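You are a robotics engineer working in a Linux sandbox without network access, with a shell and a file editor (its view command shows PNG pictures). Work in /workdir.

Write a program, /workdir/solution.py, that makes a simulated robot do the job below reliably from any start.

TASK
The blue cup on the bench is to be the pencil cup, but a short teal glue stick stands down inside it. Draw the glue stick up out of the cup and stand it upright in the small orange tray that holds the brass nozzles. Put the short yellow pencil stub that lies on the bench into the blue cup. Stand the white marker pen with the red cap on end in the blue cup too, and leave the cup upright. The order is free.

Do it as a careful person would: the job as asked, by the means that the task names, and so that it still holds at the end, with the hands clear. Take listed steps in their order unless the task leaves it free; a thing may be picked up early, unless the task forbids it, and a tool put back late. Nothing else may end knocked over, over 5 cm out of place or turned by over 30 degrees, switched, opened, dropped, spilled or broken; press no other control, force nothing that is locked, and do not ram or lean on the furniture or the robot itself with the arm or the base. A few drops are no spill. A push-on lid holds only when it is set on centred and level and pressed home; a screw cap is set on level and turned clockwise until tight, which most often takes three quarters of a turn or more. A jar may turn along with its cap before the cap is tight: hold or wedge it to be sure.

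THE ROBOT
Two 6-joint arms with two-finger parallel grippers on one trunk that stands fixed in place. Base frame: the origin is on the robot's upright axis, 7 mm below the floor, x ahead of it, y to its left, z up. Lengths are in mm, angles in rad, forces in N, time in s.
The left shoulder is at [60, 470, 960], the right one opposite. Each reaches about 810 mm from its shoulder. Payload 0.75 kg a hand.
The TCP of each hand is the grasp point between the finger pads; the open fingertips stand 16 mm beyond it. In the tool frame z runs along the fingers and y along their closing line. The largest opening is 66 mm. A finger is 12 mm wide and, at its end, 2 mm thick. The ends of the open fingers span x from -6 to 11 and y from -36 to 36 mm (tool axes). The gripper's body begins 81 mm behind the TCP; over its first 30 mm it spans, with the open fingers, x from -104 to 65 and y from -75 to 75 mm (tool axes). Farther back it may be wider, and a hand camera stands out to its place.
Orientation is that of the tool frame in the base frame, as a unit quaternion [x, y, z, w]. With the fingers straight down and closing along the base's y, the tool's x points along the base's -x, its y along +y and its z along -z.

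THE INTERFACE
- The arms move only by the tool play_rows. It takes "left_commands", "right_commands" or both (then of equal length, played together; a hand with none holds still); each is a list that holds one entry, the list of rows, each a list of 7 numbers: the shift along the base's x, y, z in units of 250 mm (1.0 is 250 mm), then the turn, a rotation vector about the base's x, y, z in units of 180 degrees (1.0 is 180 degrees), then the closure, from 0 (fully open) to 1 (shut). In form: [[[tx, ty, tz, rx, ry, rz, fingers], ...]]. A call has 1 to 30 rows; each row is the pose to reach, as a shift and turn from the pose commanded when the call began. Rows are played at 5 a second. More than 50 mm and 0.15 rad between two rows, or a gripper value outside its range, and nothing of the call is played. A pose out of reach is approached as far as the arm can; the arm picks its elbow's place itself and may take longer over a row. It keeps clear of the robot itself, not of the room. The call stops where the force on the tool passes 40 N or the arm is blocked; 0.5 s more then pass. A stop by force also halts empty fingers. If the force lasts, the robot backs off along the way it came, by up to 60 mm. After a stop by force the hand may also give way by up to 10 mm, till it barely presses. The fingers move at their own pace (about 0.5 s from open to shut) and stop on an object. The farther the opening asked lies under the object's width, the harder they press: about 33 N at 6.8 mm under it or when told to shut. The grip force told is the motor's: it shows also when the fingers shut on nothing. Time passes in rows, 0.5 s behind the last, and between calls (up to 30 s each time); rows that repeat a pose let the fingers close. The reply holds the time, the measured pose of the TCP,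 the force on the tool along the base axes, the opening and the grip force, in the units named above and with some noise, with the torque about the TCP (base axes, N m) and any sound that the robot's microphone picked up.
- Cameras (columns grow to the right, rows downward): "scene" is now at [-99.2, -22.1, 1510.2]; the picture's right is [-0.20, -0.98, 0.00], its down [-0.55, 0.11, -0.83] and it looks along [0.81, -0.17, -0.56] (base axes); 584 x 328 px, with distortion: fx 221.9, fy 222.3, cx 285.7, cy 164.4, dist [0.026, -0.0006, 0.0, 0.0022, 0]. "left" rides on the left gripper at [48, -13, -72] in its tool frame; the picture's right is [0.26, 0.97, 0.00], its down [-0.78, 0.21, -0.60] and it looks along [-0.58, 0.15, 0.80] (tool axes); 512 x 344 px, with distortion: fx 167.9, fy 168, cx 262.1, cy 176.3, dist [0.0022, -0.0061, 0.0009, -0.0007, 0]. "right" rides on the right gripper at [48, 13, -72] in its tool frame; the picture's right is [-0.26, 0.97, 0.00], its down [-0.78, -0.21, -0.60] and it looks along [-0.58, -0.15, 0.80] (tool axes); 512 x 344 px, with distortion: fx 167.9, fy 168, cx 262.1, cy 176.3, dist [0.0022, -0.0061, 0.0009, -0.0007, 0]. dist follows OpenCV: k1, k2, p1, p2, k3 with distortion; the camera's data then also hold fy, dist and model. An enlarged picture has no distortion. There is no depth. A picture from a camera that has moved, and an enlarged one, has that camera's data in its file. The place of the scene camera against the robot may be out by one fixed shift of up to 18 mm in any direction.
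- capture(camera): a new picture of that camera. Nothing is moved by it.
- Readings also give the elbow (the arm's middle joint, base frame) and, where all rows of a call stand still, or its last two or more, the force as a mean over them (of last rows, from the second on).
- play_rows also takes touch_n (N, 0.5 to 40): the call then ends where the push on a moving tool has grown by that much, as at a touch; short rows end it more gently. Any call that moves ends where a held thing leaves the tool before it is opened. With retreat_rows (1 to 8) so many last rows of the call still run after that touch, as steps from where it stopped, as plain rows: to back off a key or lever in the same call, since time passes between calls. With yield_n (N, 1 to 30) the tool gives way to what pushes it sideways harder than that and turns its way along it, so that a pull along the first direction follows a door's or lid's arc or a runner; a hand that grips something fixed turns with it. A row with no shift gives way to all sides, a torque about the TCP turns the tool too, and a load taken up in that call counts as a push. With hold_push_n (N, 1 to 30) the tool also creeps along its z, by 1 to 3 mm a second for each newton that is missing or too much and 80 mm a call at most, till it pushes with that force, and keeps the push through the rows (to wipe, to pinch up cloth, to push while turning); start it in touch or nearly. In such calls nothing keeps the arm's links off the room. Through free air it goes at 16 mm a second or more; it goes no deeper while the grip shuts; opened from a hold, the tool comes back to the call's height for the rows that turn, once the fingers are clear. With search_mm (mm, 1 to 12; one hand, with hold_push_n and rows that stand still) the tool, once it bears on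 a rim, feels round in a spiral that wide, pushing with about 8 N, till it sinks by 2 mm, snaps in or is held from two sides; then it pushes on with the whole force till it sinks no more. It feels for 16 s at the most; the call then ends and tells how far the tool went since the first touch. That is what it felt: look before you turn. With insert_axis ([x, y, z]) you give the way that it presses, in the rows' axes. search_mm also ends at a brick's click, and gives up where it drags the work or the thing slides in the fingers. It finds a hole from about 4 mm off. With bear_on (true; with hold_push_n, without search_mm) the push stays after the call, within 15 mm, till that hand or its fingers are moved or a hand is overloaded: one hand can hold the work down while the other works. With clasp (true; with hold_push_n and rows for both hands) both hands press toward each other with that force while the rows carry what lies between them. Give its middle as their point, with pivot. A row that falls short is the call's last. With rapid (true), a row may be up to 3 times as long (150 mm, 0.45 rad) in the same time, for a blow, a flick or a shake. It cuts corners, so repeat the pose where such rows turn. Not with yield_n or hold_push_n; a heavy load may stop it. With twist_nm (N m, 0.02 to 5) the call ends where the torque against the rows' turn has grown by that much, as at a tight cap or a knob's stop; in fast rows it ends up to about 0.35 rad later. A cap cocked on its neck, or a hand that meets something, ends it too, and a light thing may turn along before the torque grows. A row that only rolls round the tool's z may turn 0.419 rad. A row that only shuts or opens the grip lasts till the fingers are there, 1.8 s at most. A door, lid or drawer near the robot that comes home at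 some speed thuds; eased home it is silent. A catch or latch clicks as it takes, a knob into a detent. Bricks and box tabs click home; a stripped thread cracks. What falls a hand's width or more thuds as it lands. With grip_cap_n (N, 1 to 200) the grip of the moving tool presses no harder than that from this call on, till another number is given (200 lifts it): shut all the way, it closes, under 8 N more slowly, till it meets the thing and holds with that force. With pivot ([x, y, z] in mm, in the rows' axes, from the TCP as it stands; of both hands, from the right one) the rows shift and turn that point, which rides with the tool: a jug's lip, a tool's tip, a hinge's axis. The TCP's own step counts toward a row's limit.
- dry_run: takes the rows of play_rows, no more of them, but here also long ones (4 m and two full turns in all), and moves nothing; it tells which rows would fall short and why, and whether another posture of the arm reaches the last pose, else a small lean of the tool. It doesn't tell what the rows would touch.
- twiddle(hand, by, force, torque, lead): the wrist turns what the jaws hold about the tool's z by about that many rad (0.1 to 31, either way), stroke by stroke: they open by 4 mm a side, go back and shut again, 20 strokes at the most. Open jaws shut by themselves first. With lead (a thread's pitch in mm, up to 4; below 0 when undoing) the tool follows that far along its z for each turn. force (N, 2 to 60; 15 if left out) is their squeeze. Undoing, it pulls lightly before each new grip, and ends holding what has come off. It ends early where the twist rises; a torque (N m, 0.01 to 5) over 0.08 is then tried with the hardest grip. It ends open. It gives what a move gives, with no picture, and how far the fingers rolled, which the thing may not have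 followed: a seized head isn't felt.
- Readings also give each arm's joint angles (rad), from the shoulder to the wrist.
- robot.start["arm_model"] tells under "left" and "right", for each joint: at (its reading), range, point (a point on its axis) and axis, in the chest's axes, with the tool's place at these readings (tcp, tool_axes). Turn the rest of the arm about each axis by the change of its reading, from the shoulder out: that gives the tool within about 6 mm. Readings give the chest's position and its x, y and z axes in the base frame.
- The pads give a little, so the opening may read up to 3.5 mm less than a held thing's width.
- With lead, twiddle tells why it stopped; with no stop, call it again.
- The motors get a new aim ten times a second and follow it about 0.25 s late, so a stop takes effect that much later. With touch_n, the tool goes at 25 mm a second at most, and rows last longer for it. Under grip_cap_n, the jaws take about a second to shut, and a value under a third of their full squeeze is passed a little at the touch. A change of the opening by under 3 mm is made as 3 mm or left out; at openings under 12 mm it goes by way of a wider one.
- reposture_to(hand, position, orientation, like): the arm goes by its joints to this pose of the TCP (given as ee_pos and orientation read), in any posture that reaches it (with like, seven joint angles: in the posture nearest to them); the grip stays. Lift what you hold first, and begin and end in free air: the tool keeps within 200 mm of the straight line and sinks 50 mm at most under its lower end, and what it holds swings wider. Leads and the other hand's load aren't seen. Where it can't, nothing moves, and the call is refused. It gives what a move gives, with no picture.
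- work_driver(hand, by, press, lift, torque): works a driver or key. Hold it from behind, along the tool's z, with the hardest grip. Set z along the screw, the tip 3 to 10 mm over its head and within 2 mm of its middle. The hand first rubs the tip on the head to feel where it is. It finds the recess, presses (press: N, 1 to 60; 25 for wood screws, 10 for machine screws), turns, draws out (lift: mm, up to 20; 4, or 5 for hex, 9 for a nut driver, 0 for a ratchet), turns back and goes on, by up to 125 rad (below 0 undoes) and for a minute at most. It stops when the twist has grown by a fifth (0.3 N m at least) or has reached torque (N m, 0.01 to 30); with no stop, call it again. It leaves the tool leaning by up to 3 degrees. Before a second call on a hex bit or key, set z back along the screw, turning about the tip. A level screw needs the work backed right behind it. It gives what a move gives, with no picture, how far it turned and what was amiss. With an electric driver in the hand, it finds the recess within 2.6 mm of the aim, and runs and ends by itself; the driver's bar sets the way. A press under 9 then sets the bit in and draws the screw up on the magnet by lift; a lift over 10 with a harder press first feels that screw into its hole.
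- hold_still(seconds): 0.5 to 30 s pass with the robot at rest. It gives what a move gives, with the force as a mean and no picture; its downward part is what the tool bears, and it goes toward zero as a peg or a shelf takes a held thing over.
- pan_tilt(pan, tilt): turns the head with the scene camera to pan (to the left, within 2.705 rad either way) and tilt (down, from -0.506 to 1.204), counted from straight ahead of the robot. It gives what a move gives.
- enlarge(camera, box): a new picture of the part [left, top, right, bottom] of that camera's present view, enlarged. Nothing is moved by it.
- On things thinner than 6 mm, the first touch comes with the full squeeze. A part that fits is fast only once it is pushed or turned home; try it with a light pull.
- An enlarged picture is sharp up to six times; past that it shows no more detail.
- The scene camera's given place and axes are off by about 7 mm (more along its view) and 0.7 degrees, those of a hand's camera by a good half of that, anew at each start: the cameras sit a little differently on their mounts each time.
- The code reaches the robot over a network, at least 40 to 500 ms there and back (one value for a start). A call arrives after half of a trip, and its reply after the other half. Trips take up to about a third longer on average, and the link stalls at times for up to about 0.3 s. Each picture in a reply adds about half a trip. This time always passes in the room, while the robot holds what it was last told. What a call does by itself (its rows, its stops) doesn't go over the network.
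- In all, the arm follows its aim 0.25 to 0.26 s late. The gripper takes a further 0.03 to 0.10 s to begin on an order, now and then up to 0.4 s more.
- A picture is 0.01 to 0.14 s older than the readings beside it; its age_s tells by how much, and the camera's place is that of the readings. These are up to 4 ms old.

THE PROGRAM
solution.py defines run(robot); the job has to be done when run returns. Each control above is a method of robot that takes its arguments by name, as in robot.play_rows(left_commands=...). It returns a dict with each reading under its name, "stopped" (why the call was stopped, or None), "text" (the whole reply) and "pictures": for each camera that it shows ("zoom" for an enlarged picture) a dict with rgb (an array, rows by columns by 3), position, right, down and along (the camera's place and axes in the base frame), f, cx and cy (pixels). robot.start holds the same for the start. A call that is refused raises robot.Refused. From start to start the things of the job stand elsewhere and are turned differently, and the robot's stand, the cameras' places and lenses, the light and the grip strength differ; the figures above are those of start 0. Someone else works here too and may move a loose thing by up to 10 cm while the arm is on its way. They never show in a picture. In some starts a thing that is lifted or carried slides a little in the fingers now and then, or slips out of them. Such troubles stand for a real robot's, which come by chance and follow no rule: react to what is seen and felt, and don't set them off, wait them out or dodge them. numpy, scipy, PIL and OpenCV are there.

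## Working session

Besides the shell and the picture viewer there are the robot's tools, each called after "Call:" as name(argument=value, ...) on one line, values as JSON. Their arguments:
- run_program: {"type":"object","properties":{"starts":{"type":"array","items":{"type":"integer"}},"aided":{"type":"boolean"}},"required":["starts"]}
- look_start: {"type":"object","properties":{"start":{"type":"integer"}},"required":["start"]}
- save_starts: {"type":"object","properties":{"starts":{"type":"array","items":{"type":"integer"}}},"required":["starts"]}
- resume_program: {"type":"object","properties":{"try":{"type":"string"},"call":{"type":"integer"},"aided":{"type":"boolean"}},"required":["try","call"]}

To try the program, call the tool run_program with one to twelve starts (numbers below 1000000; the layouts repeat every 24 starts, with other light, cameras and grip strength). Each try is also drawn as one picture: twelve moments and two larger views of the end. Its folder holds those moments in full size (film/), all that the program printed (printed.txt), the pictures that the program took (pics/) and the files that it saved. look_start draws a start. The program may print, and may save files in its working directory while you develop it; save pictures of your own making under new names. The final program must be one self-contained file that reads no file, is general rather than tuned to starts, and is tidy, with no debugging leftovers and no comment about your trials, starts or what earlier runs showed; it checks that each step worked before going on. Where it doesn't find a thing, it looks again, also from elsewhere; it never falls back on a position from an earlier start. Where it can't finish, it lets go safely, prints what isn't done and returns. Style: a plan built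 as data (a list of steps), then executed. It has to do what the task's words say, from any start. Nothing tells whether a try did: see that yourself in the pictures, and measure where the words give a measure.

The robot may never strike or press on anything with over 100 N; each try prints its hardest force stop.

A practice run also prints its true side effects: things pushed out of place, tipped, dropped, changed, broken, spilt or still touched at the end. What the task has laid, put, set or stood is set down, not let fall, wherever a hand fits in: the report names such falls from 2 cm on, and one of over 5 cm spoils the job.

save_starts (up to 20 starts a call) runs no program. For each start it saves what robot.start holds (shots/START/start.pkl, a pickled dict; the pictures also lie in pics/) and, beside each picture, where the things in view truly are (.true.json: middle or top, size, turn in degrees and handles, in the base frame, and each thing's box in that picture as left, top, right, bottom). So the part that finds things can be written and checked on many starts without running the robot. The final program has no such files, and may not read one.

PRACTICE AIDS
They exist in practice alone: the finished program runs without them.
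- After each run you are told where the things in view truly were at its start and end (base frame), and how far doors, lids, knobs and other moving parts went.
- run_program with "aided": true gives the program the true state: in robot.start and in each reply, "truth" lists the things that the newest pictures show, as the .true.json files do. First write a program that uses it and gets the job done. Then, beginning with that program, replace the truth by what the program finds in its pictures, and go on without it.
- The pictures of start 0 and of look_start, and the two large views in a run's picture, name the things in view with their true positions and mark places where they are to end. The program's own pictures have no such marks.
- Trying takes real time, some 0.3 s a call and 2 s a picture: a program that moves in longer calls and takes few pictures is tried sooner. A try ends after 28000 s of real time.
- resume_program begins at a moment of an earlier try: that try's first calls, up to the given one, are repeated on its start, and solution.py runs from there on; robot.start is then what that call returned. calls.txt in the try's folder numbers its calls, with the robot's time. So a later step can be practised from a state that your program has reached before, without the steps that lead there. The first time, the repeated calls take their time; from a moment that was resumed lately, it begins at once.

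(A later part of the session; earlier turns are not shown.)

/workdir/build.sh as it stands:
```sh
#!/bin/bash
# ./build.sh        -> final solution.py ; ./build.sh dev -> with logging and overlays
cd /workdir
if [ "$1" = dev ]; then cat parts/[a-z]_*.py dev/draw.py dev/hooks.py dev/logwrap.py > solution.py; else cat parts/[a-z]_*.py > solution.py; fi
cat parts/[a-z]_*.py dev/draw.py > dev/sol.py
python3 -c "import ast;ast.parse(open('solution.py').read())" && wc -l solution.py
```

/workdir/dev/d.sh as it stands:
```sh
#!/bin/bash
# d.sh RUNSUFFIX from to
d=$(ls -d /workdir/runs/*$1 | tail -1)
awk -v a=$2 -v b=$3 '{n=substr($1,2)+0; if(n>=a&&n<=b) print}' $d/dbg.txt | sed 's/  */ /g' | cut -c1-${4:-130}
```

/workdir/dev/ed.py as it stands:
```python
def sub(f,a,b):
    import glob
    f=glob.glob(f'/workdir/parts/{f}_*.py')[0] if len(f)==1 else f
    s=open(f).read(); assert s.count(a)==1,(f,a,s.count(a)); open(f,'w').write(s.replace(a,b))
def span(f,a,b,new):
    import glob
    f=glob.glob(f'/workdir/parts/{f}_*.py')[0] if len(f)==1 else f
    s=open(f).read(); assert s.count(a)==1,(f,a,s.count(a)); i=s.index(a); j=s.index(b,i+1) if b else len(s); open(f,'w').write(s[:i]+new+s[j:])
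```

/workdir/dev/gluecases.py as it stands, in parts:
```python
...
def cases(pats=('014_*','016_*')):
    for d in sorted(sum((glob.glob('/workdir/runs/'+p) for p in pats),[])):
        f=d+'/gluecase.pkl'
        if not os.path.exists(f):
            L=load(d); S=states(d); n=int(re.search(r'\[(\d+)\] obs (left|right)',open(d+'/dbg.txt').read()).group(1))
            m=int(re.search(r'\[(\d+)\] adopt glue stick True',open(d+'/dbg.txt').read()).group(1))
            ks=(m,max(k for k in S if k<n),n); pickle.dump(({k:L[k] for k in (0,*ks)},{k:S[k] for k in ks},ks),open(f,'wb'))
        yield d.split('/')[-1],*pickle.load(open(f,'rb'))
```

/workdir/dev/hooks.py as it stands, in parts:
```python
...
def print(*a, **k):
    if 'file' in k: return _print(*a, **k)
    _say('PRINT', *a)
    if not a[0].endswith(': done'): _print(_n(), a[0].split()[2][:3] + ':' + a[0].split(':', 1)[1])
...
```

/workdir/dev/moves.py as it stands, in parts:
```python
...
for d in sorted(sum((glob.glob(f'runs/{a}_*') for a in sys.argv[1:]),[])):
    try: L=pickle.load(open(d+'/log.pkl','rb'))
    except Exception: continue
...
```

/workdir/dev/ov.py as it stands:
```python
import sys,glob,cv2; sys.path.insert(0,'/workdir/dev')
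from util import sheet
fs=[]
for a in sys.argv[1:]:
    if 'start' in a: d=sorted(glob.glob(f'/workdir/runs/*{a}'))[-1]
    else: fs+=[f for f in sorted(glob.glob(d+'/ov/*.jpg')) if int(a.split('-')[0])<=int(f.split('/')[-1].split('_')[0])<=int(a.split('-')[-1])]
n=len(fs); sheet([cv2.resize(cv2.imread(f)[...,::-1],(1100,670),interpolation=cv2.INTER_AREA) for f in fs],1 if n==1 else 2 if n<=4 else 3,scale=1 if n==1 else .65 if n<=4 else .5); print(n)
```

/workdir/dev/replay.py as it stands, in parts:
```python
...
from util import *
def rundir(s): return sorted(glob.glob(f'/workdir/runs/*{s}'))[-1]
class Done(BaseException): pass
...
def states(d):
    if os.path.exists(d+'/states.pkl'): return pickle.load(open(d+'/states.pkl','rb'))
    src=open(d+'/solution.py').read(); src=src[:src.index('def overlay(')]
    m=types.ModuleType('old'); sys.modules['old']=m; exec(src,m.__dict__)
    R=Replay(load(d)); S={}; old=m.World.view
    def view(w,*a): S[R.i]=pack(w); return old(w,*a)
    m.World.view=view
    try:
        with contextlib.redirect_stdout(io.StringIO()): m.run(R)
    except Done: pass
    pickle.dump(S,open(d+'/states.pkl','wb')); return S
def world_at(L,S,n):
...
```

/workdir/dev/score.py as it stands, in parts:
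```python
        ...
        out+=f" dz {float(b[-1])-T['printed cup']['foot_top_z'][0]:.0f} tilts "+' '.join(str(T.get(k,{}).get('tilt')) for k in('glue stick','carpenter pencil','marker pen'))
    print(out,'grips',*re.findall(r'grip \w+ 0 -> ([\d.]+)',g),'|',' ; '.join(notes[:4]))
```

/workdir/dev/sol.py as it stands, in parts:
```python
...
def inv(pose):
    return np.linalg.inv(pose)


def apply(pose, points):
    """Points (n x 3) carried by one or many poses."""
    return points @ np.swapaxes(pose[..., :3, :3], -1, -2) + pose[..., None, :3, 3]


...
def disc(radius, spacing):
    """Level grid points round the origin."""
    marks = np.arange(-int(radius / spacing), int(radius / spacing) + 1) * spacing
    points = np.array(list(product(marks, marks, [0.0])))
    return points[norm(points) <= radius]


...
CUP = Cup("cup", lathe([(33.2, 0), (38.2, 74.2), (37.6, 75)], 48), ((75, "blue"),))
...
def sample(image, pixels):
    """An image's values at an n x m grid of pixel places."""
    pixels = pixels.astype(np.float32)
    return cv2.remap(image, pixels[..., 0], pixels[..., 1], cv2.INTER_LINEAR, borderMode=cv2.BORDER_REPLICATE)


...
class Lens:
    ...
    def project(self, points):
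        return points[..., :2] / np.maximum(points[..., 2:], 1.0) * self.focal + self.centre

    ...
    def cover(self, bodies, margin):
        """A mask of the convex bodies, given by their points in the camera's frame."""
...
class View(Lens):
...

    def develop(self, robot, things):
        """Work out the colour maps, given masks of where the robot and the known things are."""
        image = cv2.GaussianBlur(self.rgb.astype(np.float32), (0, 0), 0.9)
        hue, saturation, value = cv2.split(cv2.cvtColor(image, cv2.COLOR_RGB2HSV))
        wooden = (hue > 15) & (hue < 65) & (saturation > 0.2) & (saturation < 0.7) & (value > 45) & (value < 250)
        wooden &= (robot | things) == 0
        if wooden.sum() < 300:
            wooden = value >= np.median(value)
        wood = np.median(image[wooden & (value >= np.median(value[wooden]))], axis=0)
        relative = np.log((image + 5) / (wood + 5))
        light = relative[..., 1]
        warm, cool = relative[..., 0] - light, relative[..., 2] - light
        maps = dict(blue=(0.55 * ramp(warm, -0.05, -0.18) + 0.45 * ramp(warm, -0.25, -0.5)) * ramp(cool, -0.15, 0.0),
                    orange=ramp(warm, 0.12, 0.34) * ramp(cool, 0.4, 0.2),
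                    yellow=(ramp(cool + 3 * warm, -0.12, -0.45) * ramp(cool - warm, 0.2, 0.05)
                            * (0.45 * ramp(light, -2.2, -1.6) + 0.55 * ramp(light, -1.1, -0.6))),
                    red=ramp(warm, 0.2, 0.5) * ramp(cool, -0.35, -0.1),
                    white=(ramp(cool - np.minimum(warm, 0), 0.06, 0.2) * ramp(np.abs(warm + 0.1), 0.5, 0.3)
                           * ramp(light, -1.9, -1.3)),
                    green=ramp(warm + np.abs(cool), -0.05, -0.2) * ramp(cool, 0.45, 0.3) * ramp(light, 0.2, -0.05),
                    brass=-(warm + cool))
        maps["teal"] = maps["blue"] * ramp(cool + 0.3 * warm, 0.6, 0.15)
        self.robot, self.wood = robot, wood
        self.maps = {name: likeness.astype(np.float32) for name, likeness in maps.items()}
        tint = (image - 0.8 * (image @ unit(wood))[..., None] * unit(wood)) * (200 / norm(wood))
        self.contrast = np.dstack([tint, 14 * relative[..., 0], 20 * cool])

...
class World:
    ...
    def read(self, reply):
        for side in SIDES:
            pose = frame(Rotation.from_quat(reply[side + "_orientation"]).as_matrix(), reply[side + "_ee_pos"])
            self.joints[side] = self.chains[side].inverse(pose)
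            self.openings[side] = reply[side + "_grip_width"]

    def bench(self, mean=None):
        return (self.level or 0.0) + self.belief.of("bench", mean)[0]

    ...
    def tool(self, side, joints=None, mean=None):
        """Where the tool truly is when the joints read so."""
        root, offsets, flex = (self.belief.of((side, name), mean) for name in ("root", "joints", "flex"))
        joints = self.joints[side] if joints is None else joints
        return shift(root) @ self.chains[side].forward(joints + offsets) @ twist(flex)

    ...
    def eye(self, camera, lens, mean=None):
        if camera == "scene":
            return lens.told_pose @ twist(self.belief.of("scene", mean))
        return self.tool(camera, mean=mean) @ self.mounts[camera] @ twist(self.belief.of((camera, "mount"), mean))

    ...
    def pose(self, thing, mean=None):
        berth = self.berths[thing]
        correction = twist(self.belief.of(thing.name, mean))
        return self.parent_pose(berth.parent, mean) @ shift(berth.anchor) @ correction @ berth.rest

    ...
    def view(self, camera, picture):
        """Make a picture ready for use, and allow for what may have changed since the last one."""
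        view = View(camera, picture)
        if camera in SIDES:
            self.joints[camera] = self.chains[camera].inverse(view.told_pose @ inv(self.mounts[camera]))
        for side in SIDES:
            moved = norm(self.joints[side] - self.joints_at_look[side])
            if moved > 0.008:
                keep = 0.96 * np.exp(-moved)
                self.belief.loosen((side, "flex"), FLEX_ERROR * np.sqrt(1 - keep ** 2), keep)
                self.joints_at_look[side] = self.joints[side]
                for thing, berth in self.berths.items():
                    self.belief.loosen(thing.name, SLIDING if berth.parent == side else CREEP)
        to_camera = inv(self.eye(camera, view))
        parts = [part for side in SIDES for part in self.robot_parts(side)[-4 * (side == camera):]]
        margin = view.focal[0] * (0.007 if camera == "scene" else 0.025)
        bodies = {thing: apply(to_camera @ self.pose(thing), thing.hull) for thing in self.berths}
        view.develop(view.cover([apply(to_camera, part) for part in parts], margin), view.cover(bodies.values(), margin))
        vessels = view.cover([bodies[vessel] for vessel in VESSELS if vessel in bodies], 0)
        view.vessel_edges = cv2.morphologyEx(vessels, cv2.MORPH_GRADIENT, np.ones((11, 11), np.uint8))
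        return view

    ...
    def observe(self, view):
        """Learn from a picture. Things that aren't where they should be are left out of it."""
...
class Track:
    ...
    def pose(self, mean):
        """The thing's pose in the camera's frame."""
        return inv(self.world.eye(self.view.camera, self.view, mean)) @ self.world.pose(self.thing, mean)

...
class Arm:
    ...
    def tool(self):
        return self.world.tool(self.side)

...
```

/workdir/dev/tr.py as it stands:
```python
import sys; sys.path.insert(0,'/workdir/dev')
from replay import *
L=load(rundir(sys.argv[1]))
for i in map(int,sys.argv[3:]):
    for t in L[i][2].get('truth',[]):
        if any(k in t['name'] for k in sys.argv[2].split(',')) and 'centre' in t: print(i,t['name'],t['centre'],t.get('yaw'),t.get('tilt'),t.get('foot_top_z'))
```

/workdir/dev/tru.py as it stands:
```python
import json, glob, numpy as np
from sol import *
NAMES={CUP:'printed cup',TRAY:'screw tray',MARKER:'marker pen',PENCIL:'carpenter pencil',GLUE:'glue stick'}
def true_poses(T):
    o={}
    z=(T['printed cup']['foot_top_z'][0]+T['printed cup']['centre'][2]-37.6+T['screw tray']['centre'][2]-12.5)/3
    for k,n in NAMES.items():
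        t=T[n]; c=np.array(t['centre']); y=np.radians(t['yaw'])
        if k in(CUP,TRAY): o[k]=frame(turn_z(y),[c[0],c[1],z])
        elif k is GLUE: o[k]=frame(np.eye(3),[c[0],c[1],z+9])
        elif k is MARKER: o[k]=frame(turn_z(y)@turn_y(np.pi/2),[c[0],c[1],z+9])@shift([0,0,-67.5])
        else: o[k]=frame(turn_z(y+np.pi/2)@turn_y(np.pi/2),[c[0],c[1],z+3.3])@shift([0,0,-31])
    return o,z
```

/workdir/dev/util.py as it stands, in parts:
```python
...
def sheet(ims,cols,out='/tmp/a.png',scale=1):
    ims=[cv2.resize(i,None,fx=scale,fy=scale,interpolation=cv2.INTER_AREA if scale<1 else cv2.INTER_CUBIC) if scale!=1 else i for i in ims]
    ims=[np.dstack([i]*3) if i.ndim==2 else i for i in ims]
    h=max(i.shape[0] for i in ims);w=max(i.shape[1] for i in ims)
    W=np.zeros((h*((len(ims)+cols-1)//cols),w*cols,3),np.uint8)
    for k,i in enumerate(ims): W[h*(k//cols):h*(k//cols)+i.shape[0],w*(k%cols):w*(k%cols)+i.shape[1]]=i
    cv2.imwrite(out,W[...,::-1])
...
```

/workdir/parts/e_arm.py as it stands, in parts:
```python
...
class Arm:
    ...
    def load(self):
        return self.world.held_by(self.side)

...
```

View /workdir/runs/018_start53/film.png

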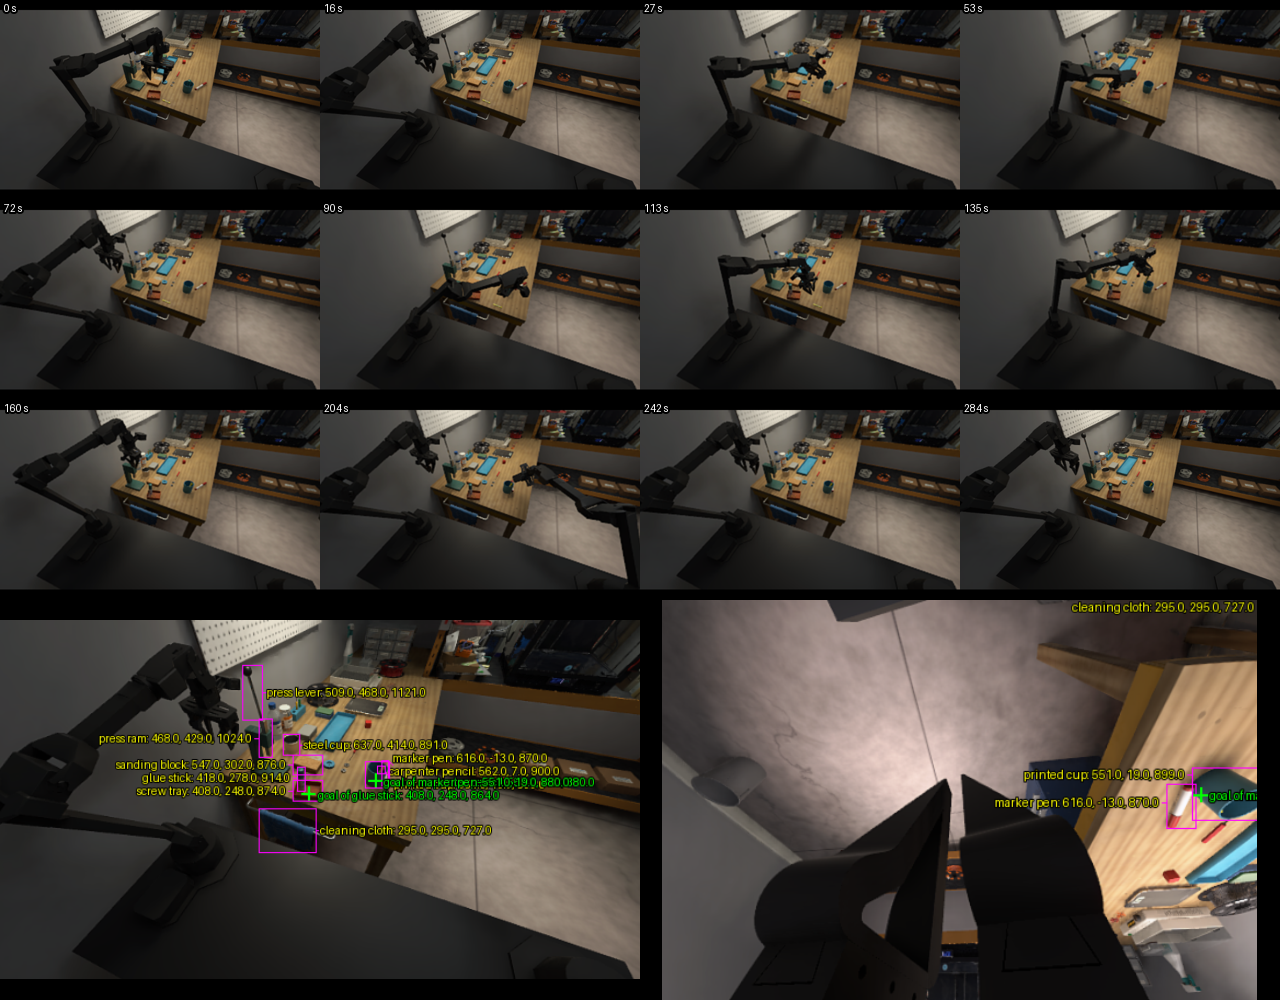

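```bash
cd /workdir && python3 dev/tr.py 018_start53 marker,cup 141 161 169 171 175; python3 dev/ov.py 018_start53 138-141 018_start53 169-171
```

```text
141 printed cup [552.0, 17.0, 899.0] -98.0 0 [861.0, 936.0]
141 marker pen [638.0, -82.0, 870.0] -33.0 0 [861.0, 879.0]
161 printed cup [551.0, 19.0, 899.0] -99.0 0 [861.0, 936.0]
161 marker pen [616.0, -13.0, 870.0] 10.0 179 [860.0, 880.0]
161 steel cup [637.0, 414.0, 891.0] -95.0 0 [861.0, 921.0]
169 printed cup [551.0, 19.0, 899.0] -99.0 0 [861.0, 936.0]
169 marker pen [616.0, -13.0, 870.0] 10.0 179 [860.0, 880.0]
169 steel cup [637.0, 414.0, 891.0] -95.0 0 [861.0, 921.0]
171 printed cup [551.0, 19.0, 899.0] -99.0 0 [861.0, 936.0]
171 marker pen [616.0, -13.0, 870.0] 10.0 179 [860.0, 880.0]
171 steel cup [637.0, 414.0, 891.0] -95.0 0 [861.0, 921.0]
175 printed cup [551.0, 19.0, 899.0] -99.0 0 [861.0, 936.0]
175 marker pen [616.0, -13.0, 870.0] 10.0 179 [860.0, 880.0]
175 steel cup [637.0, 414.0, 891.0] -95.0 0 [861.0, 921.0]
5
```

View /tmp/a.png

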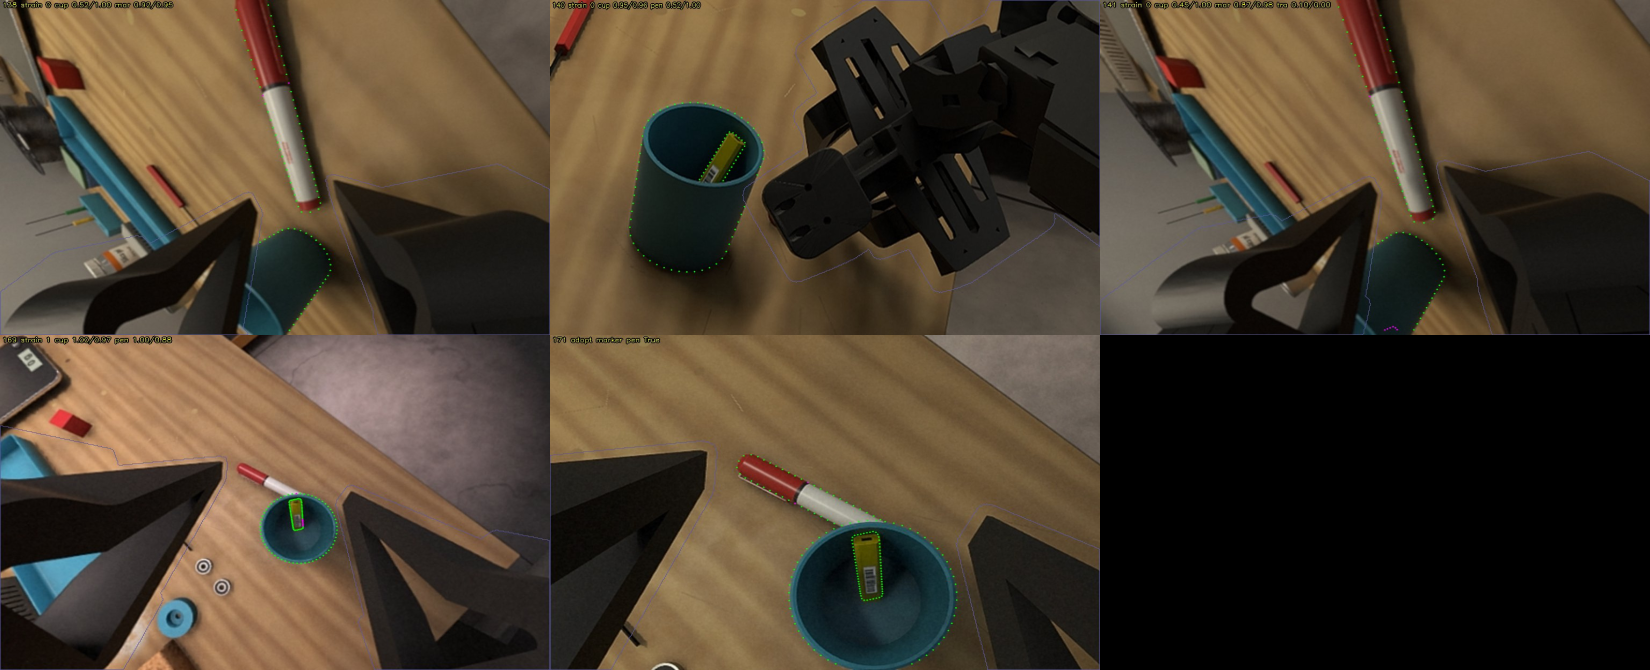

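```bash
cd /workdir && dev/d.sh 018_start65 126 152 | grep -v obs; python3 dev/tr.py 018_start65 marker 136 150 151 152;  dev/d.sh 018_start63 122 143 | grep -v obs; cat dev/movetest.py dev/layouts.py
```

```text
[127] adopt marker pen True strain 0 mar 1.00/0.97 [432.3 -69.6 874.9] tilt 90
[127] GRASP marker pen right 0.6 40.0 slant 35
[128] grip right 40.0 -> 39.9
[130] travel right [ 493.2 -202.3 984.7] [0.33, 0.56, 1.12, 0.61, 1.52, 1.39]
[133] travel right [ 489.7 -197. 928.1] [0.35, 0.6, 1.24, 0.63, 1.37, 1.3]
[136] line right [ 482.2 -178.6 899.8] miss [0.1 0.3 0.7]
[139] line right [ 479.4 -174.6 890.5] miss [-0.2 -0.7 0.1]
[140] grip right 30.0 -> 30.0
[141] line right [ 476.9 -169. 882.3] miss [-0.2 -0.3 0.1]
[142] line right [ 477.9 -167.7 879.8] miss [ 1.9 -1.7 4.7]
[143] line right [ 478. -167.8 879.9] miss [ 0.1 -0. 1.1]
[144] grip right 0 -> 16.8
[145] PRINT stand the marker pen in the cup: the marker pen slipped out of the fingers
[146] grip right 14.3 -> 14.1
[147] line right [ 487. -180.7 980.8] miss [ 0.9 1. -5.2]
[148] line right [ 493.6 -196.1 1068.3] miss [-0.4 0.4 2.9]
[150] travel right [ 271.9 -452.1 1131.8] [0.1, -0.49, 1.8, 0.0, 1.75, 0.0]
136 marker pen [463.0, -129.0, 873.0] -65.0 54 [859.0, 887.0]
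150 marker pen [467.0, -128.0, 873.0] -67.0 36 [860.0, 887.0]
151 marker pen [467.0, -128.0, 873.0] -67.0 36 [860.0, 887.0]
152 marker pen [467.0, -128.0, 873.0] -67.0 36 [860.0, 887.0]
[124] line right [ 562.5 -254.2 896.8] miss [-0.7 0.1 -3.6]
[125] grip right 30.0 -> 29.6
[126] line right [ 565.7 -259.4 893.1] miss [ 1. -1.1 1.6]
[127] line right [ 565. -260.1 888.8] miss [ 0.3 -1.7 -2.6]
[128] line right [ 565.9 -257.9 891.2] miss [ 1.2 0.5 -0.3]
[129] line right [ 565.5 -258.3 887.2] miss [0.1 2.1 3.3]
[130] line right [ 565.3 -258.3 887.2] miss [-0.1 2.1 6.2]
[131] line right [ 565.2 -258.3 887.3] miss [-0.1 -0. 1.1]
[132] grip right 0 -> 19.2
[133] line right [ 564.4 -258.2 909.6] miss [-0.6 -0. -2.6]
[134] STOP stopped in row 8 (right hand): the held thing left the tool; the commanded pose is now the
[134] PRINT stand the marker pen in the cup: the marker pen slipped out of the fingers
[135] grip right 8.0 -> 8.0
[136] line right [ 533.9 -186.8 1066.4] miss [-0.9 -0.9 10.4]
[138] travel right [ 270.2 -452. 1135.1] [0.1, -0.49, 1.8, 0.0, 1.75, 0.0]
[141] adopt marker pen False strain 0 mar 1.00/0.62 [ 585.4 -313.9 879.9] tilt 90
[143] adopt marker pen False strain 0 mar 1.00/0.62 [ 585.2 -313.9 879.9] tilt 90
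from layouts import *
rng=np.random.default_rng(0); tot=bad=0
for k,(start,T) in sorted(layouts().items()):
    if len(sys.argv)>1 and k%2!=int(sys.argv[1]): continue
    out=f'{k:2d}'
    for rod,fn in((PENCIL,leaning),(MARKER,standing)):
        w,arms,TP=make(start,T); w.forget(GLUE)
        if rod is MARKER: w.forget(PENCIL)
        out+=' | '+str(rod.spine(TP[rod],3)[1][:2].round())
        for a in np.arange(8)*np.pi/4:
            for s in SIDES: w.belief.mean[w.belief.slots[s,'joints']]=0.7*np.array(JOINT_ERROR)*rng.normal(size=6)
            p=shift(85*np.array([np.cos(a),np.sin(a),0]))@TP[rod]
            if w.distance(rod.spine(p,14),[rod]).min()<rod.half_y+15: out+='   .'; continue
            w.put(rod,p,RESTING,lambda mean:frame()); tot+=1
            try: g=best_grasp(arms,w,rod,CUP,fn(w,rod,CUP)); out+=f' {g.arm.side[0]}{g.cost:2.0f}'
            except Trouble as e: out+='  XX'; bad+=1
    print(out,'cup',TP[CUP][:2,3].round(),flush=True)
print(bad,tot)
import sys,glob,time,os; sys.path.insert(0,'/workdir/dev')
from util import *
from tru import *
np.set_printoptions(precision=2,suppress=True,linewidth=200)
def layouts():
    if not os.path.exists('/workdir/dev/layouts.pkl'):
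        o={}
        for d in sorted(glob.glob('/workdir/runs/00[67]_start*')):
            L=load(d); o[int(d.split('start')[1])%24]=(L[0][2],truth(L))
        pickle.dump(o,open('/workdir/dev/layouts.pkl','wb'))
    return pickle.load(open('/workdir/dev/layouts.pkl','rb'))
def make(start,T):
    w=World(start); arms=[Arm(None,w,s) for s in SIDES]
    TP,z=true_poses(T); w.level=z
    for t,p in TP.items(): w.put(t,p,RESTING,lambda mean:frame())
    w.press=apply(TP[CUP],np.array([[-400,-118,0.]]))[0]
    w.berths[TRAY].clutter=np.array([[sx*13+dx,-8+dy,7.5] for sx in(-1,1) for dx in(-3,0,3) for dy in np.linspace(-7,7,7)])
    return w,arms,TP
```

```bash
cd /workdir && cat > dev/slips.py <<'E'
import sys,re; sys.path.insert(0,'/workdir/dev')
from replay import *
for d in sorted(glob.glob('/workdir/runs/*')):
    if int(os.path.basename(d)[:3])<int(sys.argv[1]) or not os.path.exists(d+'/dbg.txt'): continue
    lines=open(d+'/dbg.txt').read().split('\n'); L=None
    for i,l in enumerate(lines):
        if 'slipped' in l:
            L=L or pickle.load(open(d+'/log.pkl','rb')); n=int(l[1:l.index(']')]); name=l.split(': the ')[1].split()[0]
            def tr(rng):
                for k in rng:
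                    for t in L[k][2].get('truth',[]):
                        if name in t['name'] and 'centre' in t and L[k][0] in('capture','enlarge'): return t['centre'],t.get('yaw')
            g=[x for x in lines[:i] if re.search(r'grip \w+ 0 ',x)][-1]; G=[x for x in lines[:i] if 'GRASP' in x][-1]; gn=int(g[1:g.index(']')]); side=g.split()[2]
            print(os.path.basename(d),G.split('GRASP')[1],'|',g.split('->')[1],'calls',n-gn,'dt %.1f'%(L[n][2]['t']-L[gn][2]['t']),'dz %.0f'%(L[n][2][side+'_ee_pos'][2]-L[gn][2][side+'_ee_pos'][2]),(L[n][2].get('stopped') or '')[:18],tr(range(gn,0,-1)),tr(range(n+1,len(L))))
E
python3 dev/slips.py 11
```

```text
013_start10  marker pen right 4.1 40.0 slant -35 |  15.6 calls 2 dt 4.8 dz 54 stopped in row 6 ( ([620.0, -132.0, 869.0], 42.0) ([609.0, -129.0, 869.0], 45.0)
016_start20  marker pen right 0.9 40.0 slant 35 |  19.1 calls 1 dt 2.3 dz 23 stopped in row 6 ( ([310.0, -494.0, 875.0], 144.0) ([307.0, -498.0, 875.0], 143.0)
017_start20  marker pen right 1.3 40.0 slant 35 |  18.8 calls 2 dt 6.4 dz 141 stopped in row 15  ([378.0, -560.0, 875.0], 144.0) ([332.0, -486.0, 874.0], 117.0)
017_start54  pencil stub left 10.8 35.0 slant 30 |  11.6 calls 1 dt 2.3 dz 24 stopped in row 6 ( ([433.0, 115.0, 873.0], -136.0) ([429.0, 116.0, 873.0], -139.0)
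018_start53  marker pen right 26.7 40.0 slant -15 |  14.8 calls 2 dt 3.8 dz 91 stopped in row 7 ( ([638.0, -82.0, 870.0], -33.0) ([616.0, -13.0, 870.0], 10.0)
018_start63  marker pen right 3.2 40.0 slant 25 |  19.2 calls 2 dt 5.1 dz 84 stopped in row 8 ( ([578.0, -291.0, 876.0], 98.0) ([589.0, -241.0, 875.0], 89.0)
018_start65  marker pen right 0.6 40.0 slant 35 |  16.8 calls 1 dt 1.8 dz 19  ([463.0, -129.0, 873.0], -65.0) ([467.0, -128.0, 873.0], -67.0)
```

```bash
cd /workdir && cat > dev/grips.py <<'E'
import sys,re; sys.path.insert(0,'/workdir/dev')
from replay import *
import sol
np.set_printoptions(precision=1,suppress=True,linewidth=150)
for d in sorted(glob.glob('/workdir/runs/*')):
    if int(os.path.basename(d)[:3])<int(sys.argv[1]) or not os.path.exists(d+'/states.pkl'): continue
    lines=open(d+'/dbg.txt').read().split('\n'); L=load(d); S=states(d); G=''
    for i,l in enumerate(lines):
        if 'GRASP' in l: G=l
        if re.search(r'grip \w+ 0 ',l) and sys.argv[2] in G:
            n=int(l[1:l.index(']')]); side=l.split()[2]
            m=max(k for k in S if k<n); w,v=world_at(L,S,m); w.observe(v)
            rod=[t for t in w.berths if sys.argv[2] in t.name][0]
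            out=[]
            for k in (n-1,n):
                w.read(L[k][2]); t=w.tool(side); loc=sol.inv(t)@w.pose(rod)
                piv=(sol.TIP-loc[:3,3])@loc[:3,2]; mid=loc[:3,3]+piv*loc[:3,2]; dv=sol.TIP-mid
                out.append(f'depth {np.sign(dv[2])*np.hypot(dv[0],dv[2]):4.1f} y {mid[1]:4.1f}')
            nxt=[x for x in lines[i+1:i+5] if 'slipped' in x]
            ops=[L[k][2][side+'_grip_width'] for k in range(n,min(n+12,len(L))) if side+'_grip_width' in L[k][2]][:4]
            print(os.path.basename(d)[1:].replace('start',''),G.split()[-1],f'roll {t[2,1]:5.2f} at {piv:3.0f}',*out,ops,'SLIP'*bool(nxt))
E
python3 dev/grips.py 14 marker
```

```text
14_10 -35 roll  0.00 at  44 depth  4.2 y -1.1 depth  3.6 y -0.9 [15.8, 15.8, 15.6, 15.6] 
14_13 -35 roll  0.01 at  46 depth  3.6 y  0.3 depth  3.2 y -0.3 [15.7, 15.7, 15.7, 15.7] 
14_14 25 roll -0.33 at  92 depth  3.0 y  1.6 depth  3.0 y  1.4 [19.1, 19.1, 18.9, 18.9] 
14_15 25 roll -0.11 at  93 depth  4.0 y  0.0 depth  4.5 y  0.7 [19.0, 19.0, 19.0, 19.0] 
14_16 -35 roll -0.01 at  42 depth  4.9 y  1.3 depth  4.9 y  1.4 [15.6, 15.6, 15.5, 15.5] 
14_17 20 roll  0.34 at  93 depth  4.7 y -3.2 depth  4.6 y -2.9 [16.7, 16.7, 16.7, 16.7] 
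14_18 35 roll -0.01 at  93 depth  4.8 y  3.9 depth  4.9 y  3.8 [19.1, 19.1, 19.1, 19.1] 
14_5 -20 roll -0.43 at  41 depth  1.7 y  1.6 depth  3.2 y  2.0 [15.5, 15.5, 15.5, 15.5] 
16_19 -30 roll -0.11 at  46 depth  4.4 y -1.3 depth  4.6 y -1.6 [15.5, 15.5, 15.5, 15.6] 
16_20 35 roll -0.01 at  91 depth  5.8 y  1.7 depth  5.4 y  1.1 [19.1, 0.0, 7.9, 7.9] SLIP
16_20 35 roll -0.01 at  91 depth  5.6 y  3.7 depth  5.6 y  3.7 [16.8, 16.8, 16.6, 16.6] 
16_21 -35 roll -0.21 at  44 depth  1.9 y  0.4 depth  1.9 y  0.4 [15.2, 15.2, 15.2, 15.2] 
16_22 30 roll  0.23 at  95 depth -0.1 y -0.1 depth  1.3 y -0.9 [18.4, 18.4, 17.8, 17.8] 
16_49 20 roll  0.43 at  93 depth  3.0 y -1.8 depth  3.0 y -1.6 [18.7, 18.7, 18.7, 18.7] 
16_50 35 roll -0.01 at  93 depth  4.9 y  2.2 depth  4.9 y  1.9 [18.8, 18.8, 19.0, 19.0] 
16_51 30 roll  0.12 at  92 depth  4.7 y  1.1 depth  3.8 y  1.9 [18.7, 18.7, 18.7, 18.6] 
17_20 35 roll  0.11 at  91 depth  3.0 y  1.5 depth  2.8 y  1.5 [18.8, 18.8, 0.0, 7.9] SLIP
17_20 -35 roll -0.00 at  39 depth  4.3 y  0.1 depth  4.7 y  1.5 [15.8, 15.8, 15.8, 15.8] 
17_23 35 roll  0.01 at  93 depth  4.7 y  1.4 depth  4.6 y  1.4 [19.0, 19.0, 18.7, 18.7] 
17_51 30 roll  0.12 at  89 depth  3.7 y  0.1 depth  2.6 y  0.9 [18.6, 18.6, 18.6, 18.6] 
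17_52 35 roll -0.01 at  92 depth  4.9 y  2.7 depth  5.2 y  2.4 [19.0, 19.0, 19.0, 19.0] 
17_54 -30 roll  0.22 at  41 depth  2.0 y -0.7 depth  2.5 y -0.4 [15.6, 15.6, 15.6, 15.6] 
17_55 -35 roll  0.01 at  44 depth  3.2 y -1.2 depth  2.8 y -1.5 [15.7, 15.7, 15.7, 15.7] 
17_56 -30 roll  0.12 at  44 depth  3.0 y  1.9 depth  3.1 y  1.0 [15.5, 15.5, 15.5, 15.5] 
18_53 -15 roll -0.55 at  38 depth  3.7 y  6.2 depth  2.5 y  9.1 [14.8, 14.8, 0.0, 8.1] SLIP
18_57 30 roll  0.00 at  90 depth  5.6 y  0.7 depth  4.6 y  0.9 [19.0, 19.0, 19.0, 19.0] 
18_58 -35 roll -0.11 at  44 depth  3.5 y -1.2 depth  3.7 y -1.2 [15.6, 15.6, 15.2, 15.6] 
18_59 -30 roll  0.11 at  42 depth  2.8 y -0.0 depth  2.6 y  0.2 [15.5, 15.5, 15.5, 15.5] 
18_60 35 roll -0.11 at  94 depth  3.1 y -0.5 depth  3.3 y  0.4 [19.2, 19.2, 19.0, 19.0] 
18_61 -35 roll  0.22 at  31 depth  0.1 y  1.0 depth  0.4 y  0.8 [15.4, 15.4, 15.4, 15.4] 
18_62 25 roll -0.33 at  94 depth  4.1 y  1.4 depth  4.6 y  2.3 [19.0, 19.0, 19.0, 19.0] 
18_63 25 roll -0.11 at  95 depth  5.5 y  0.3 depth  5.6 y  0.1 [19.2, 19.2, 0.0, 8.0] SLIP
18_63 -35 roll  0.00 at  40 depth  5.7 y -0.4 depth  5.4 y -1.2 [15.6, 15.6, 15.6, 15.6] 
18_64 -35 roll  0.00 at  41 depth  4.7 y  1.8 depth  4.9 y  1.7 [15.7, 15.7, 15.7, 15.7] 
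18_65 35 roll  0.01 at  95 depth  4.3 y -1.2 depth  4.4 y -1.9 [16.8, 6.3, 14.1, 14.1] SLIP
18_65 35 roll  0.00 at  95 depth  5.1 y -0.8 depth  5.0 y -1.3 [18.3, 18.3, 18.3, 18.3] 
```

```bash
cd /workdir
grep -n "wood" dev/*.py | head; cat > /tmp/t.py <<'E'
import sys; sys.path.insert(0,'/workdir/dev')
from replay import *
import sol
from sol import *
ims=[]
for r in ['018_start53','018_start57','018_start61','018_start63','017_start20','018_start65']:
    d=rundir(r); L=load(d); S=states(d)
    n=[k for k in S if L[k][0]=='capture' and L[k][1]['camera']=='scene' and S[k]['level']][0]
    w,v=world_at(L,S,n)
    image = cv2.GaussianBlur(v.rgb.astype(np.float32), (0, 0), 0.9)
    rel=np.log((image+5)/(v.wood+5)); light=rel[...,1]; warm,cool=rel[...,0]-light,rel[...,2]-light
    m=(np.abs(warm)<0.09)&(np.abs(cool)<0.16)&(light>-0.9)
    marks=np.arange(-300,301,2.); c=w.pose(CUP)[:3,3]
    P=c+np.stack([*np.meshgrid(-marks,-marks,indexing='ij'),np.zeros((301,301))],-1)
    px=v.project(apply(inv(w.eye('scene',v)),P.reshape(-1,3))).reshape(301,301,2)
    top=sample(v.rgb,px); mm=sample(m.astype(np.float32),px)>0.5
    ims.append(np.hstack([top,top*mm[...,None]]))
sheet(ims,2,scale=1.2)
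E
python3 /tmp/t.py
```

```text
dev/colours.py:7:    r=np.log((image+5)/(v.wood+5)); return np.dstack([r[...,0]-r[...,1],r[...,2]-r[...,1],r[...,1]])
dev/colours.py:33:    print(d[-2:],out,np.round(v.wood))
dev/fing.py:29:            if not np.isfinite(V.wood).all() or (it<4 and V.f[0]<200): continue
dev/sol.py:361:    """A picture without distortion. Its colours are judged against the bench's wood, which takes the light out."""
dev/sol.py:376:        wooden = (hue > 15) & (hue < 65) & (saturation > 0.2) & (saturation < 0.7) & (value > 45) & (value < 250)
dev/sol.py:377:        wooden &= (robot | things) == 0
dev/sol.py:378:        if wooden.sum() < 300:
dev/sol.py:379:            wooden = value >= np.median(value)
dev/sol.py:380:        wood = np.median(image[wooden & (value >= np.median(value[wooden]))], axis=0)
dev/sol.py:381:        relative = np.log((image + 5) / (wood + 5))
```

View /tmp/a.png

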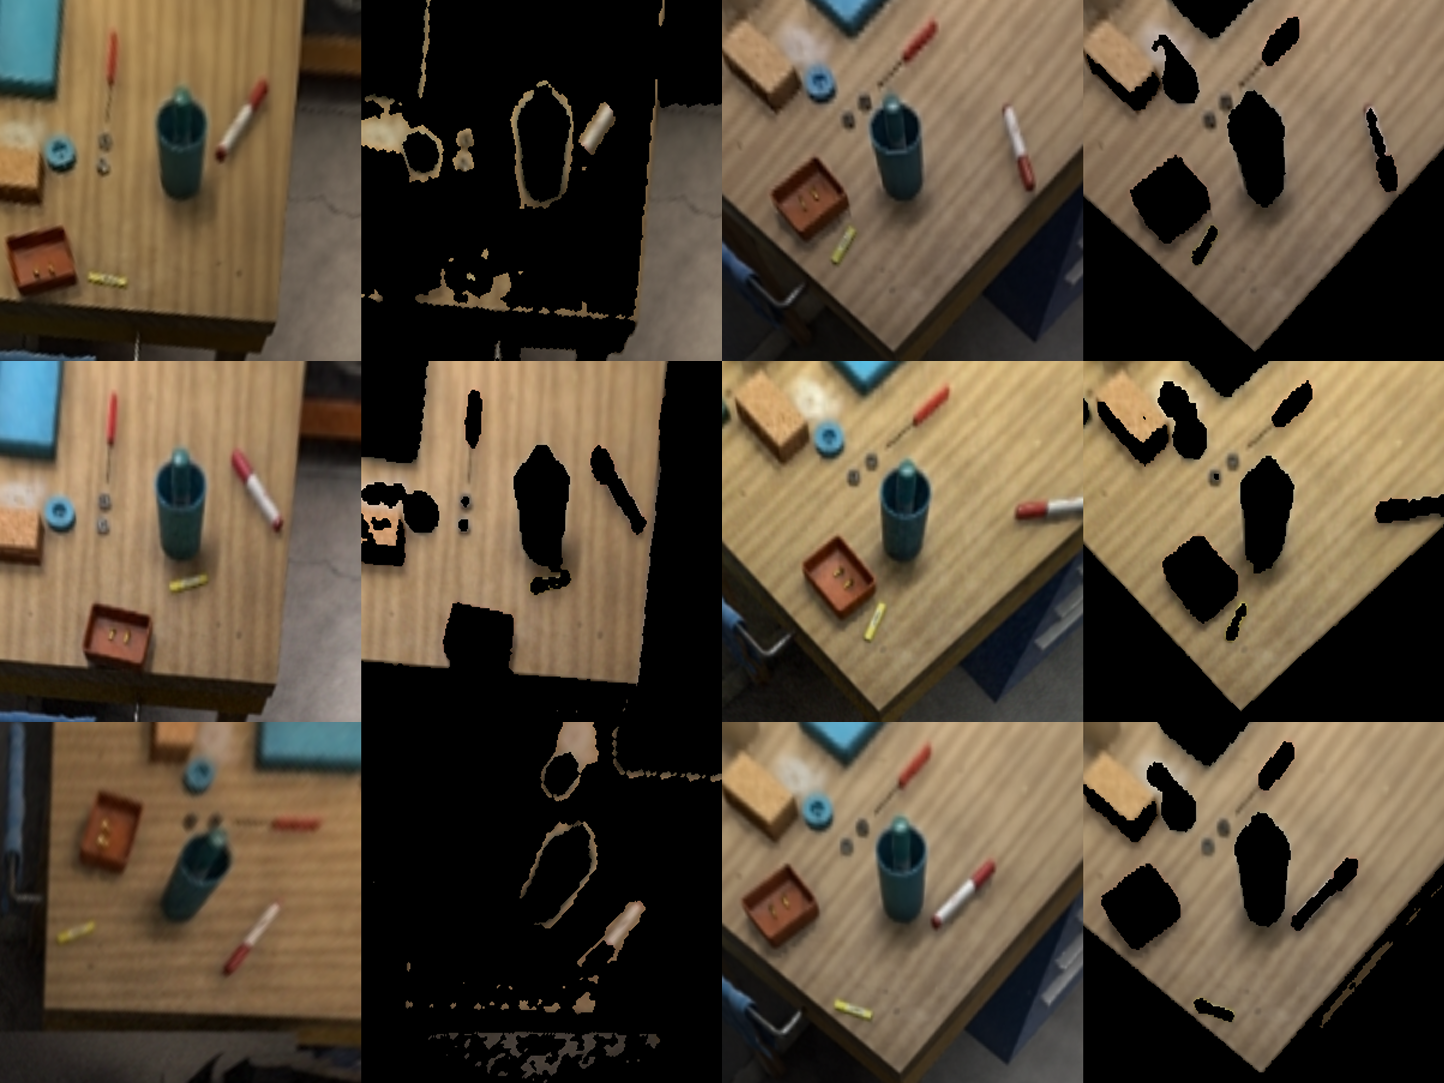

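```bash
cd /workdir && cat > dev/woodtest.py <<'E'
import sys; sys.path.insert(0,'/workdir/dev')
from replay import *
from sol import *
for r in sys.argv[1:]:
    d=rundir(r); L=load(d); S=states(d); W={}
    for n in S:
        w,v=world_at(L,S,n); x=np.log(v.wood/v.wood[1]); W.setdefault(v.camera,[]).append((n,L[n][0][0],x[0],x[2],np.log(v.wood[1])))
    out=r
    for c,a in W.items():
        m=np.median([x[2:] for x in a],axis=0)
        out+=''.join(f' {c[0]}{n}{k}({wa-m[0]:.2f},{co-m[1]:.2f},{li-m[2]:.1f})' for n,k,wa,co,li in a if abs(co-m[1])>0.08 or abs(wa-m[0])>0.05)
    print(out,flush=True)
E
python3 dev/woodtest.py 018_start53 018_start57 018_start61 018_start62 017_start20 016_start20 014_start5 & python3 dev/woodtest.py 018_start63 018_start64 018_start65 018_start60 014_start13 014_start14 017_start56; wait
```

```text
018_start63 r37c(0.04,0.14,0.0) r50c(0.03,0.17,0.0) r75c(0.03,0.16,-0.1) r92c(0.03,0.17,0.1) r117c(0.03,0.15,0.1) r149c(0.04,0.13,0.0) r150c(0.03,0.14,0.0) r155c(0.04,0.14,0.0) r173c(0.02,0.17,0.0)
018_start53 s15c(-0.09,0.23,0.1) s18c(-0.09,0.23,0.1) s23c(-0.09,0.23,0.1) s163c(-0.08,0.23,0.1) l36c(0.03,0.10,0.2) l76c(0.03,0.11,0.2) l92c(0.04,0.11,0.0) l110c(0.03,0.10,0.1) l169c(0.04,0.09,0.2) l170c(0.04,0.09,0.1) r135c(-0.03,0.16,0.4)
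018_start64 r79c(0.09,0.11,0.2) r96c(0.09,0.11,0.3) r121c(0.10,0.10,0.3) r138c(0.09,0.10,0.3)
018_start57
018_start65 r116c(0.02,-0.11,0.4) r132c(0.01,-0.10,0.4) r158c(0.01,-0.10,0.4) r175c(0.01,-0.10,0.3)
018_start61 r37c(-0.10,-0.05,0.5) r51c(-0.11,-0.03,0.5) r120c(-0.10,-0.02,0.5) r136c(-0.12,-0.01,0.5) r154c(-0.12,-0.03,0.5) l76c(-0.07,0.04,0.3) l94c(-0.08,0.06,0.3)
018_start62 l37c(0.09,0.13,0.3) l50c(0.09,0.12,0.2) l74c(0.08,0.12,0.2) l93c(0.09,0.12,0.4) r119c(0.08,0.17,0.4) r138c(0.08,0.17,0.5)
018_start60 r136c(-0.11,0.07,0.4) r155c(-0.11,0.07,0.4)
014_start13 s17c(-0.11,0.18,0.0) s20c(-0.11,0.18,0.0) s21e(-0.05,0.03,-0.0) s23e(-0.05,0.03,-0.0) s25c(-0.11,0.18,0.0) s27e(-0.05,0.03,-0.0) l37c(-0.09,-0.05,0.4) l50c(-0.10,-0.04,0.3) l75c(-0.09,-0.06,0.2) l91c(-0.10,-0.04,0.4) r116c(-0.06,0.02,0.4) r132c(-0.08,0.00,0.5)
017_start20 s15c(-0.07,0.24,0.1) s18c(-0.07,0.24,0.1) s23c(-0.07,0.24,0.1) r171c(-0.01,-0.10,-0.1)
014_start14 l37c(-0.00,0.08,0.2) l50c(0.00,0.09,0.2) l73c(-0.01,0.08,0.0) l90c(-0.00,0.09,0.2) l106c(0.00,0.09,0.2) r132c(-0.07,0.11,0.2) r152c(-0.06,0.12,0.2)
016_start20 s15c(-0.07,0.24,0.1) s18c(-0.07,0.24,0.1) s24e(-0.10,0.18,-0.2) s25c(-0.07,0.24,0.1) r205c(-0.00,-0.11,-0.2)
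017_start56
014_start5 l37c(-0.05,0.11,0.2) l54c(-0.00,0.09,0.2) l61e(0.07,-0.04,-0.1) l79c(-0.05,0.11,0.2) l95c(-0.05,0.11,0.2)
```

```bash
cd /workdir && cat dev/findtest.py | head -40; python3 - <<'E'
import sys; sys.path.insert(0,'dev')
from ed import *
sub('c','''    def develop(self, robot, things):
        """Work out the colour maps, given masks of where the robot and the known things are."""''','''    def develop(self, robot, things, bench):
        """Work out the colour maps, given masks of the robot, the known things and the bench round them."""''')
sub('c','''        if wooden.sum() < 300:
            wooden = value >= np.median(value)
''','''        wooden = next(mask for mask in (wooden & (bench > 0), wooden, value >= np.median(value)) if mask.sum() > 800)
''')
sub('c','''                    brass=-(warm + cool))''','''                    wood=(np.abs(warm) < 0.08) & (np.abs(cool) < 0.13) & (light > -0.8),
                    brass=-(warm + cool))''')
sub('d','''        view.develop(view.cover([apply(to_camera, part) for part in parts], margin), view.cover(bodies.values(), margin))
''','''        grounds = [apply(to_camera, np.append(self.pose(thing)[:2, 3], self.bench()) + disc(150, 15)) for thing in bodies]
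        view.develop(view.cover([apply(to_camera, part) for part in parts], margin),
                     view.cover(bodies.values(), margin), view.cover(grounds, 0))
''')
E
cp dev/sol.py /tmp/sol_old.py; ./build.sh dev; python3 dev/woodtest.py 018_start53 016_start20 018_start61 & python3 dev/woodtest.py 018_start63 014_start13 018_start60; wait
```

```text
import sys,glob,time; sys.path.insert(0,'dev')
from util import *
from tru import *
np.set_printoptions(precision=0,suppress=True,linewidth=200)
acc={}
for d in sorted(glob.glob('runs/00[67]_start*')):
    L=load(d); w=World(L[0][2])
    for n,kw,r in L:
        if 'left_ee_pos' in r: w.read(r)
    P=[p for n,kw,r in L[1:] for p in r['pictures'].values()]
    class R: start=L[0][2]; capture=lambda camera:{'pictures':{'scene':P[0]}}
    e=Eyes(R,w); T=truth(L); TP,z=true_poses(T)
    out=d[-2:]; t0=time.time()
    def rep(key,c,t,v):
        px=lambda p:v.project(apply(inv(v.told_pose),t.spine(p,3)[1:2]))[0]
        ok=[norm(px(p)-px(TP[t]))<v.focal[0]*.05 for s,p in c]
        acc.setdefault(key,[]).append((max([0]+[s for (s,p),o in zip(c,ok) if o]),max([0]+[s for (s,p),o in zip(c,ok) if not o]),int(d[-2:])))
    v=w.view('scene',P[3]); c=e.on_bench(v,CUP,960+np.arange(-330,90,10)); w.level=c[0][1][2,3]; ok=e.adopt([v],CUP,c[0][1]); out+=f' dz{w.bench()-z:4.0f}'
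    e.spot_press(); Rz=turn_z(np.radians(T['printed cup']['yaw'])); out+=f' press {None if w.press is None else (Rz.T@(w.press-w.pose(CUP)[:3,3])+[400,118,0])[:2]}'
    v=w.view('scene',P[3]); ok=e.seek_in([v],GLUE,CUP)
    out+=f' glue {ok and (inv(w.pose(CUP))@w.pose(GLUE))[:2,3]} t{ok and np.degrees(tilt_of(w.pose(GLUE))):.0f} {ok and round(w.fit(v,[GLUE]).matched[GLUE],2)}'
    for t,k in((TRAY,4),(MARKER,5),(PENCIL,6),(GLUE,3)):
        w.forget(GLUE)
        for j in (2,k):
            v=w.view('scene',P[j]); rep((t.name,j),e.on_bench(v,t,[w.bench()]),t,v)
    print(out)
for k,a in acc.items(): print(k,'true',[(round(float(x[0]),2),x[2]) for x in sorted(a)[:2]],'false',[(round(float(x[1]),2),x[2]) for x in sorted(a,key=lambda x:-x[1])[:2]])
1698 solution.py
018_start63 r37c(0.03,0.14,0.1) r50c(0.03,0.16,0.0) r75c(0.02,0.17,-0.1) r92c(0.03,0.17,0.1) r117c(0.03,0.14,0.1) r149c(0.04,0.13,0.0) r150c(0.03,0.14,0.0) r155c(0.03,0.13,0.0) r173c(0.01,0.17,0.0)
018_start53 s15c(-0.08,0.21,0.2) l36c(0.04,0.10,0.2) l50c(0.04,0.09,0.1) l76c(0.03,0.10,0.2) l92c(0.04,0.09,0.1) l110c(0.04,0.10,0.1) r135c(-0.01,0.14,0.5)
014_start13 s17c(-0.11,0.16,0.1) l37c(-0.09,-0.05,0.3) l50c(-0.11,-0.03,0.3) l75c(-0.09,-0.07,0.2) l91c(-0.09,-0.04,0.4) r116c(-0.07,0.03,0.5)
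016_start20 s15c(-0.06,0.23,0.1) s24e(-0.10,0.16,-0.1) r205c(-0.00,-0.12,-0.1)
018_start60 r136c(-0.10,0.06,0.4) r155c(-0.11,0.07,0.4)
018_start61 r37c(-0.10,-0.04,0.4) r51c(-0.10,-0.04,0.5) r120c(-0.10,-0.03,0.5) r136c(-0.12,-0.02,0.5) r154c(-0.11,-0.01,0.5) l76c(-0.07,-0.01,0.2) l82e(0.03,-0.08,-0.4) l94c(-0.08,0.04,0.3)
```

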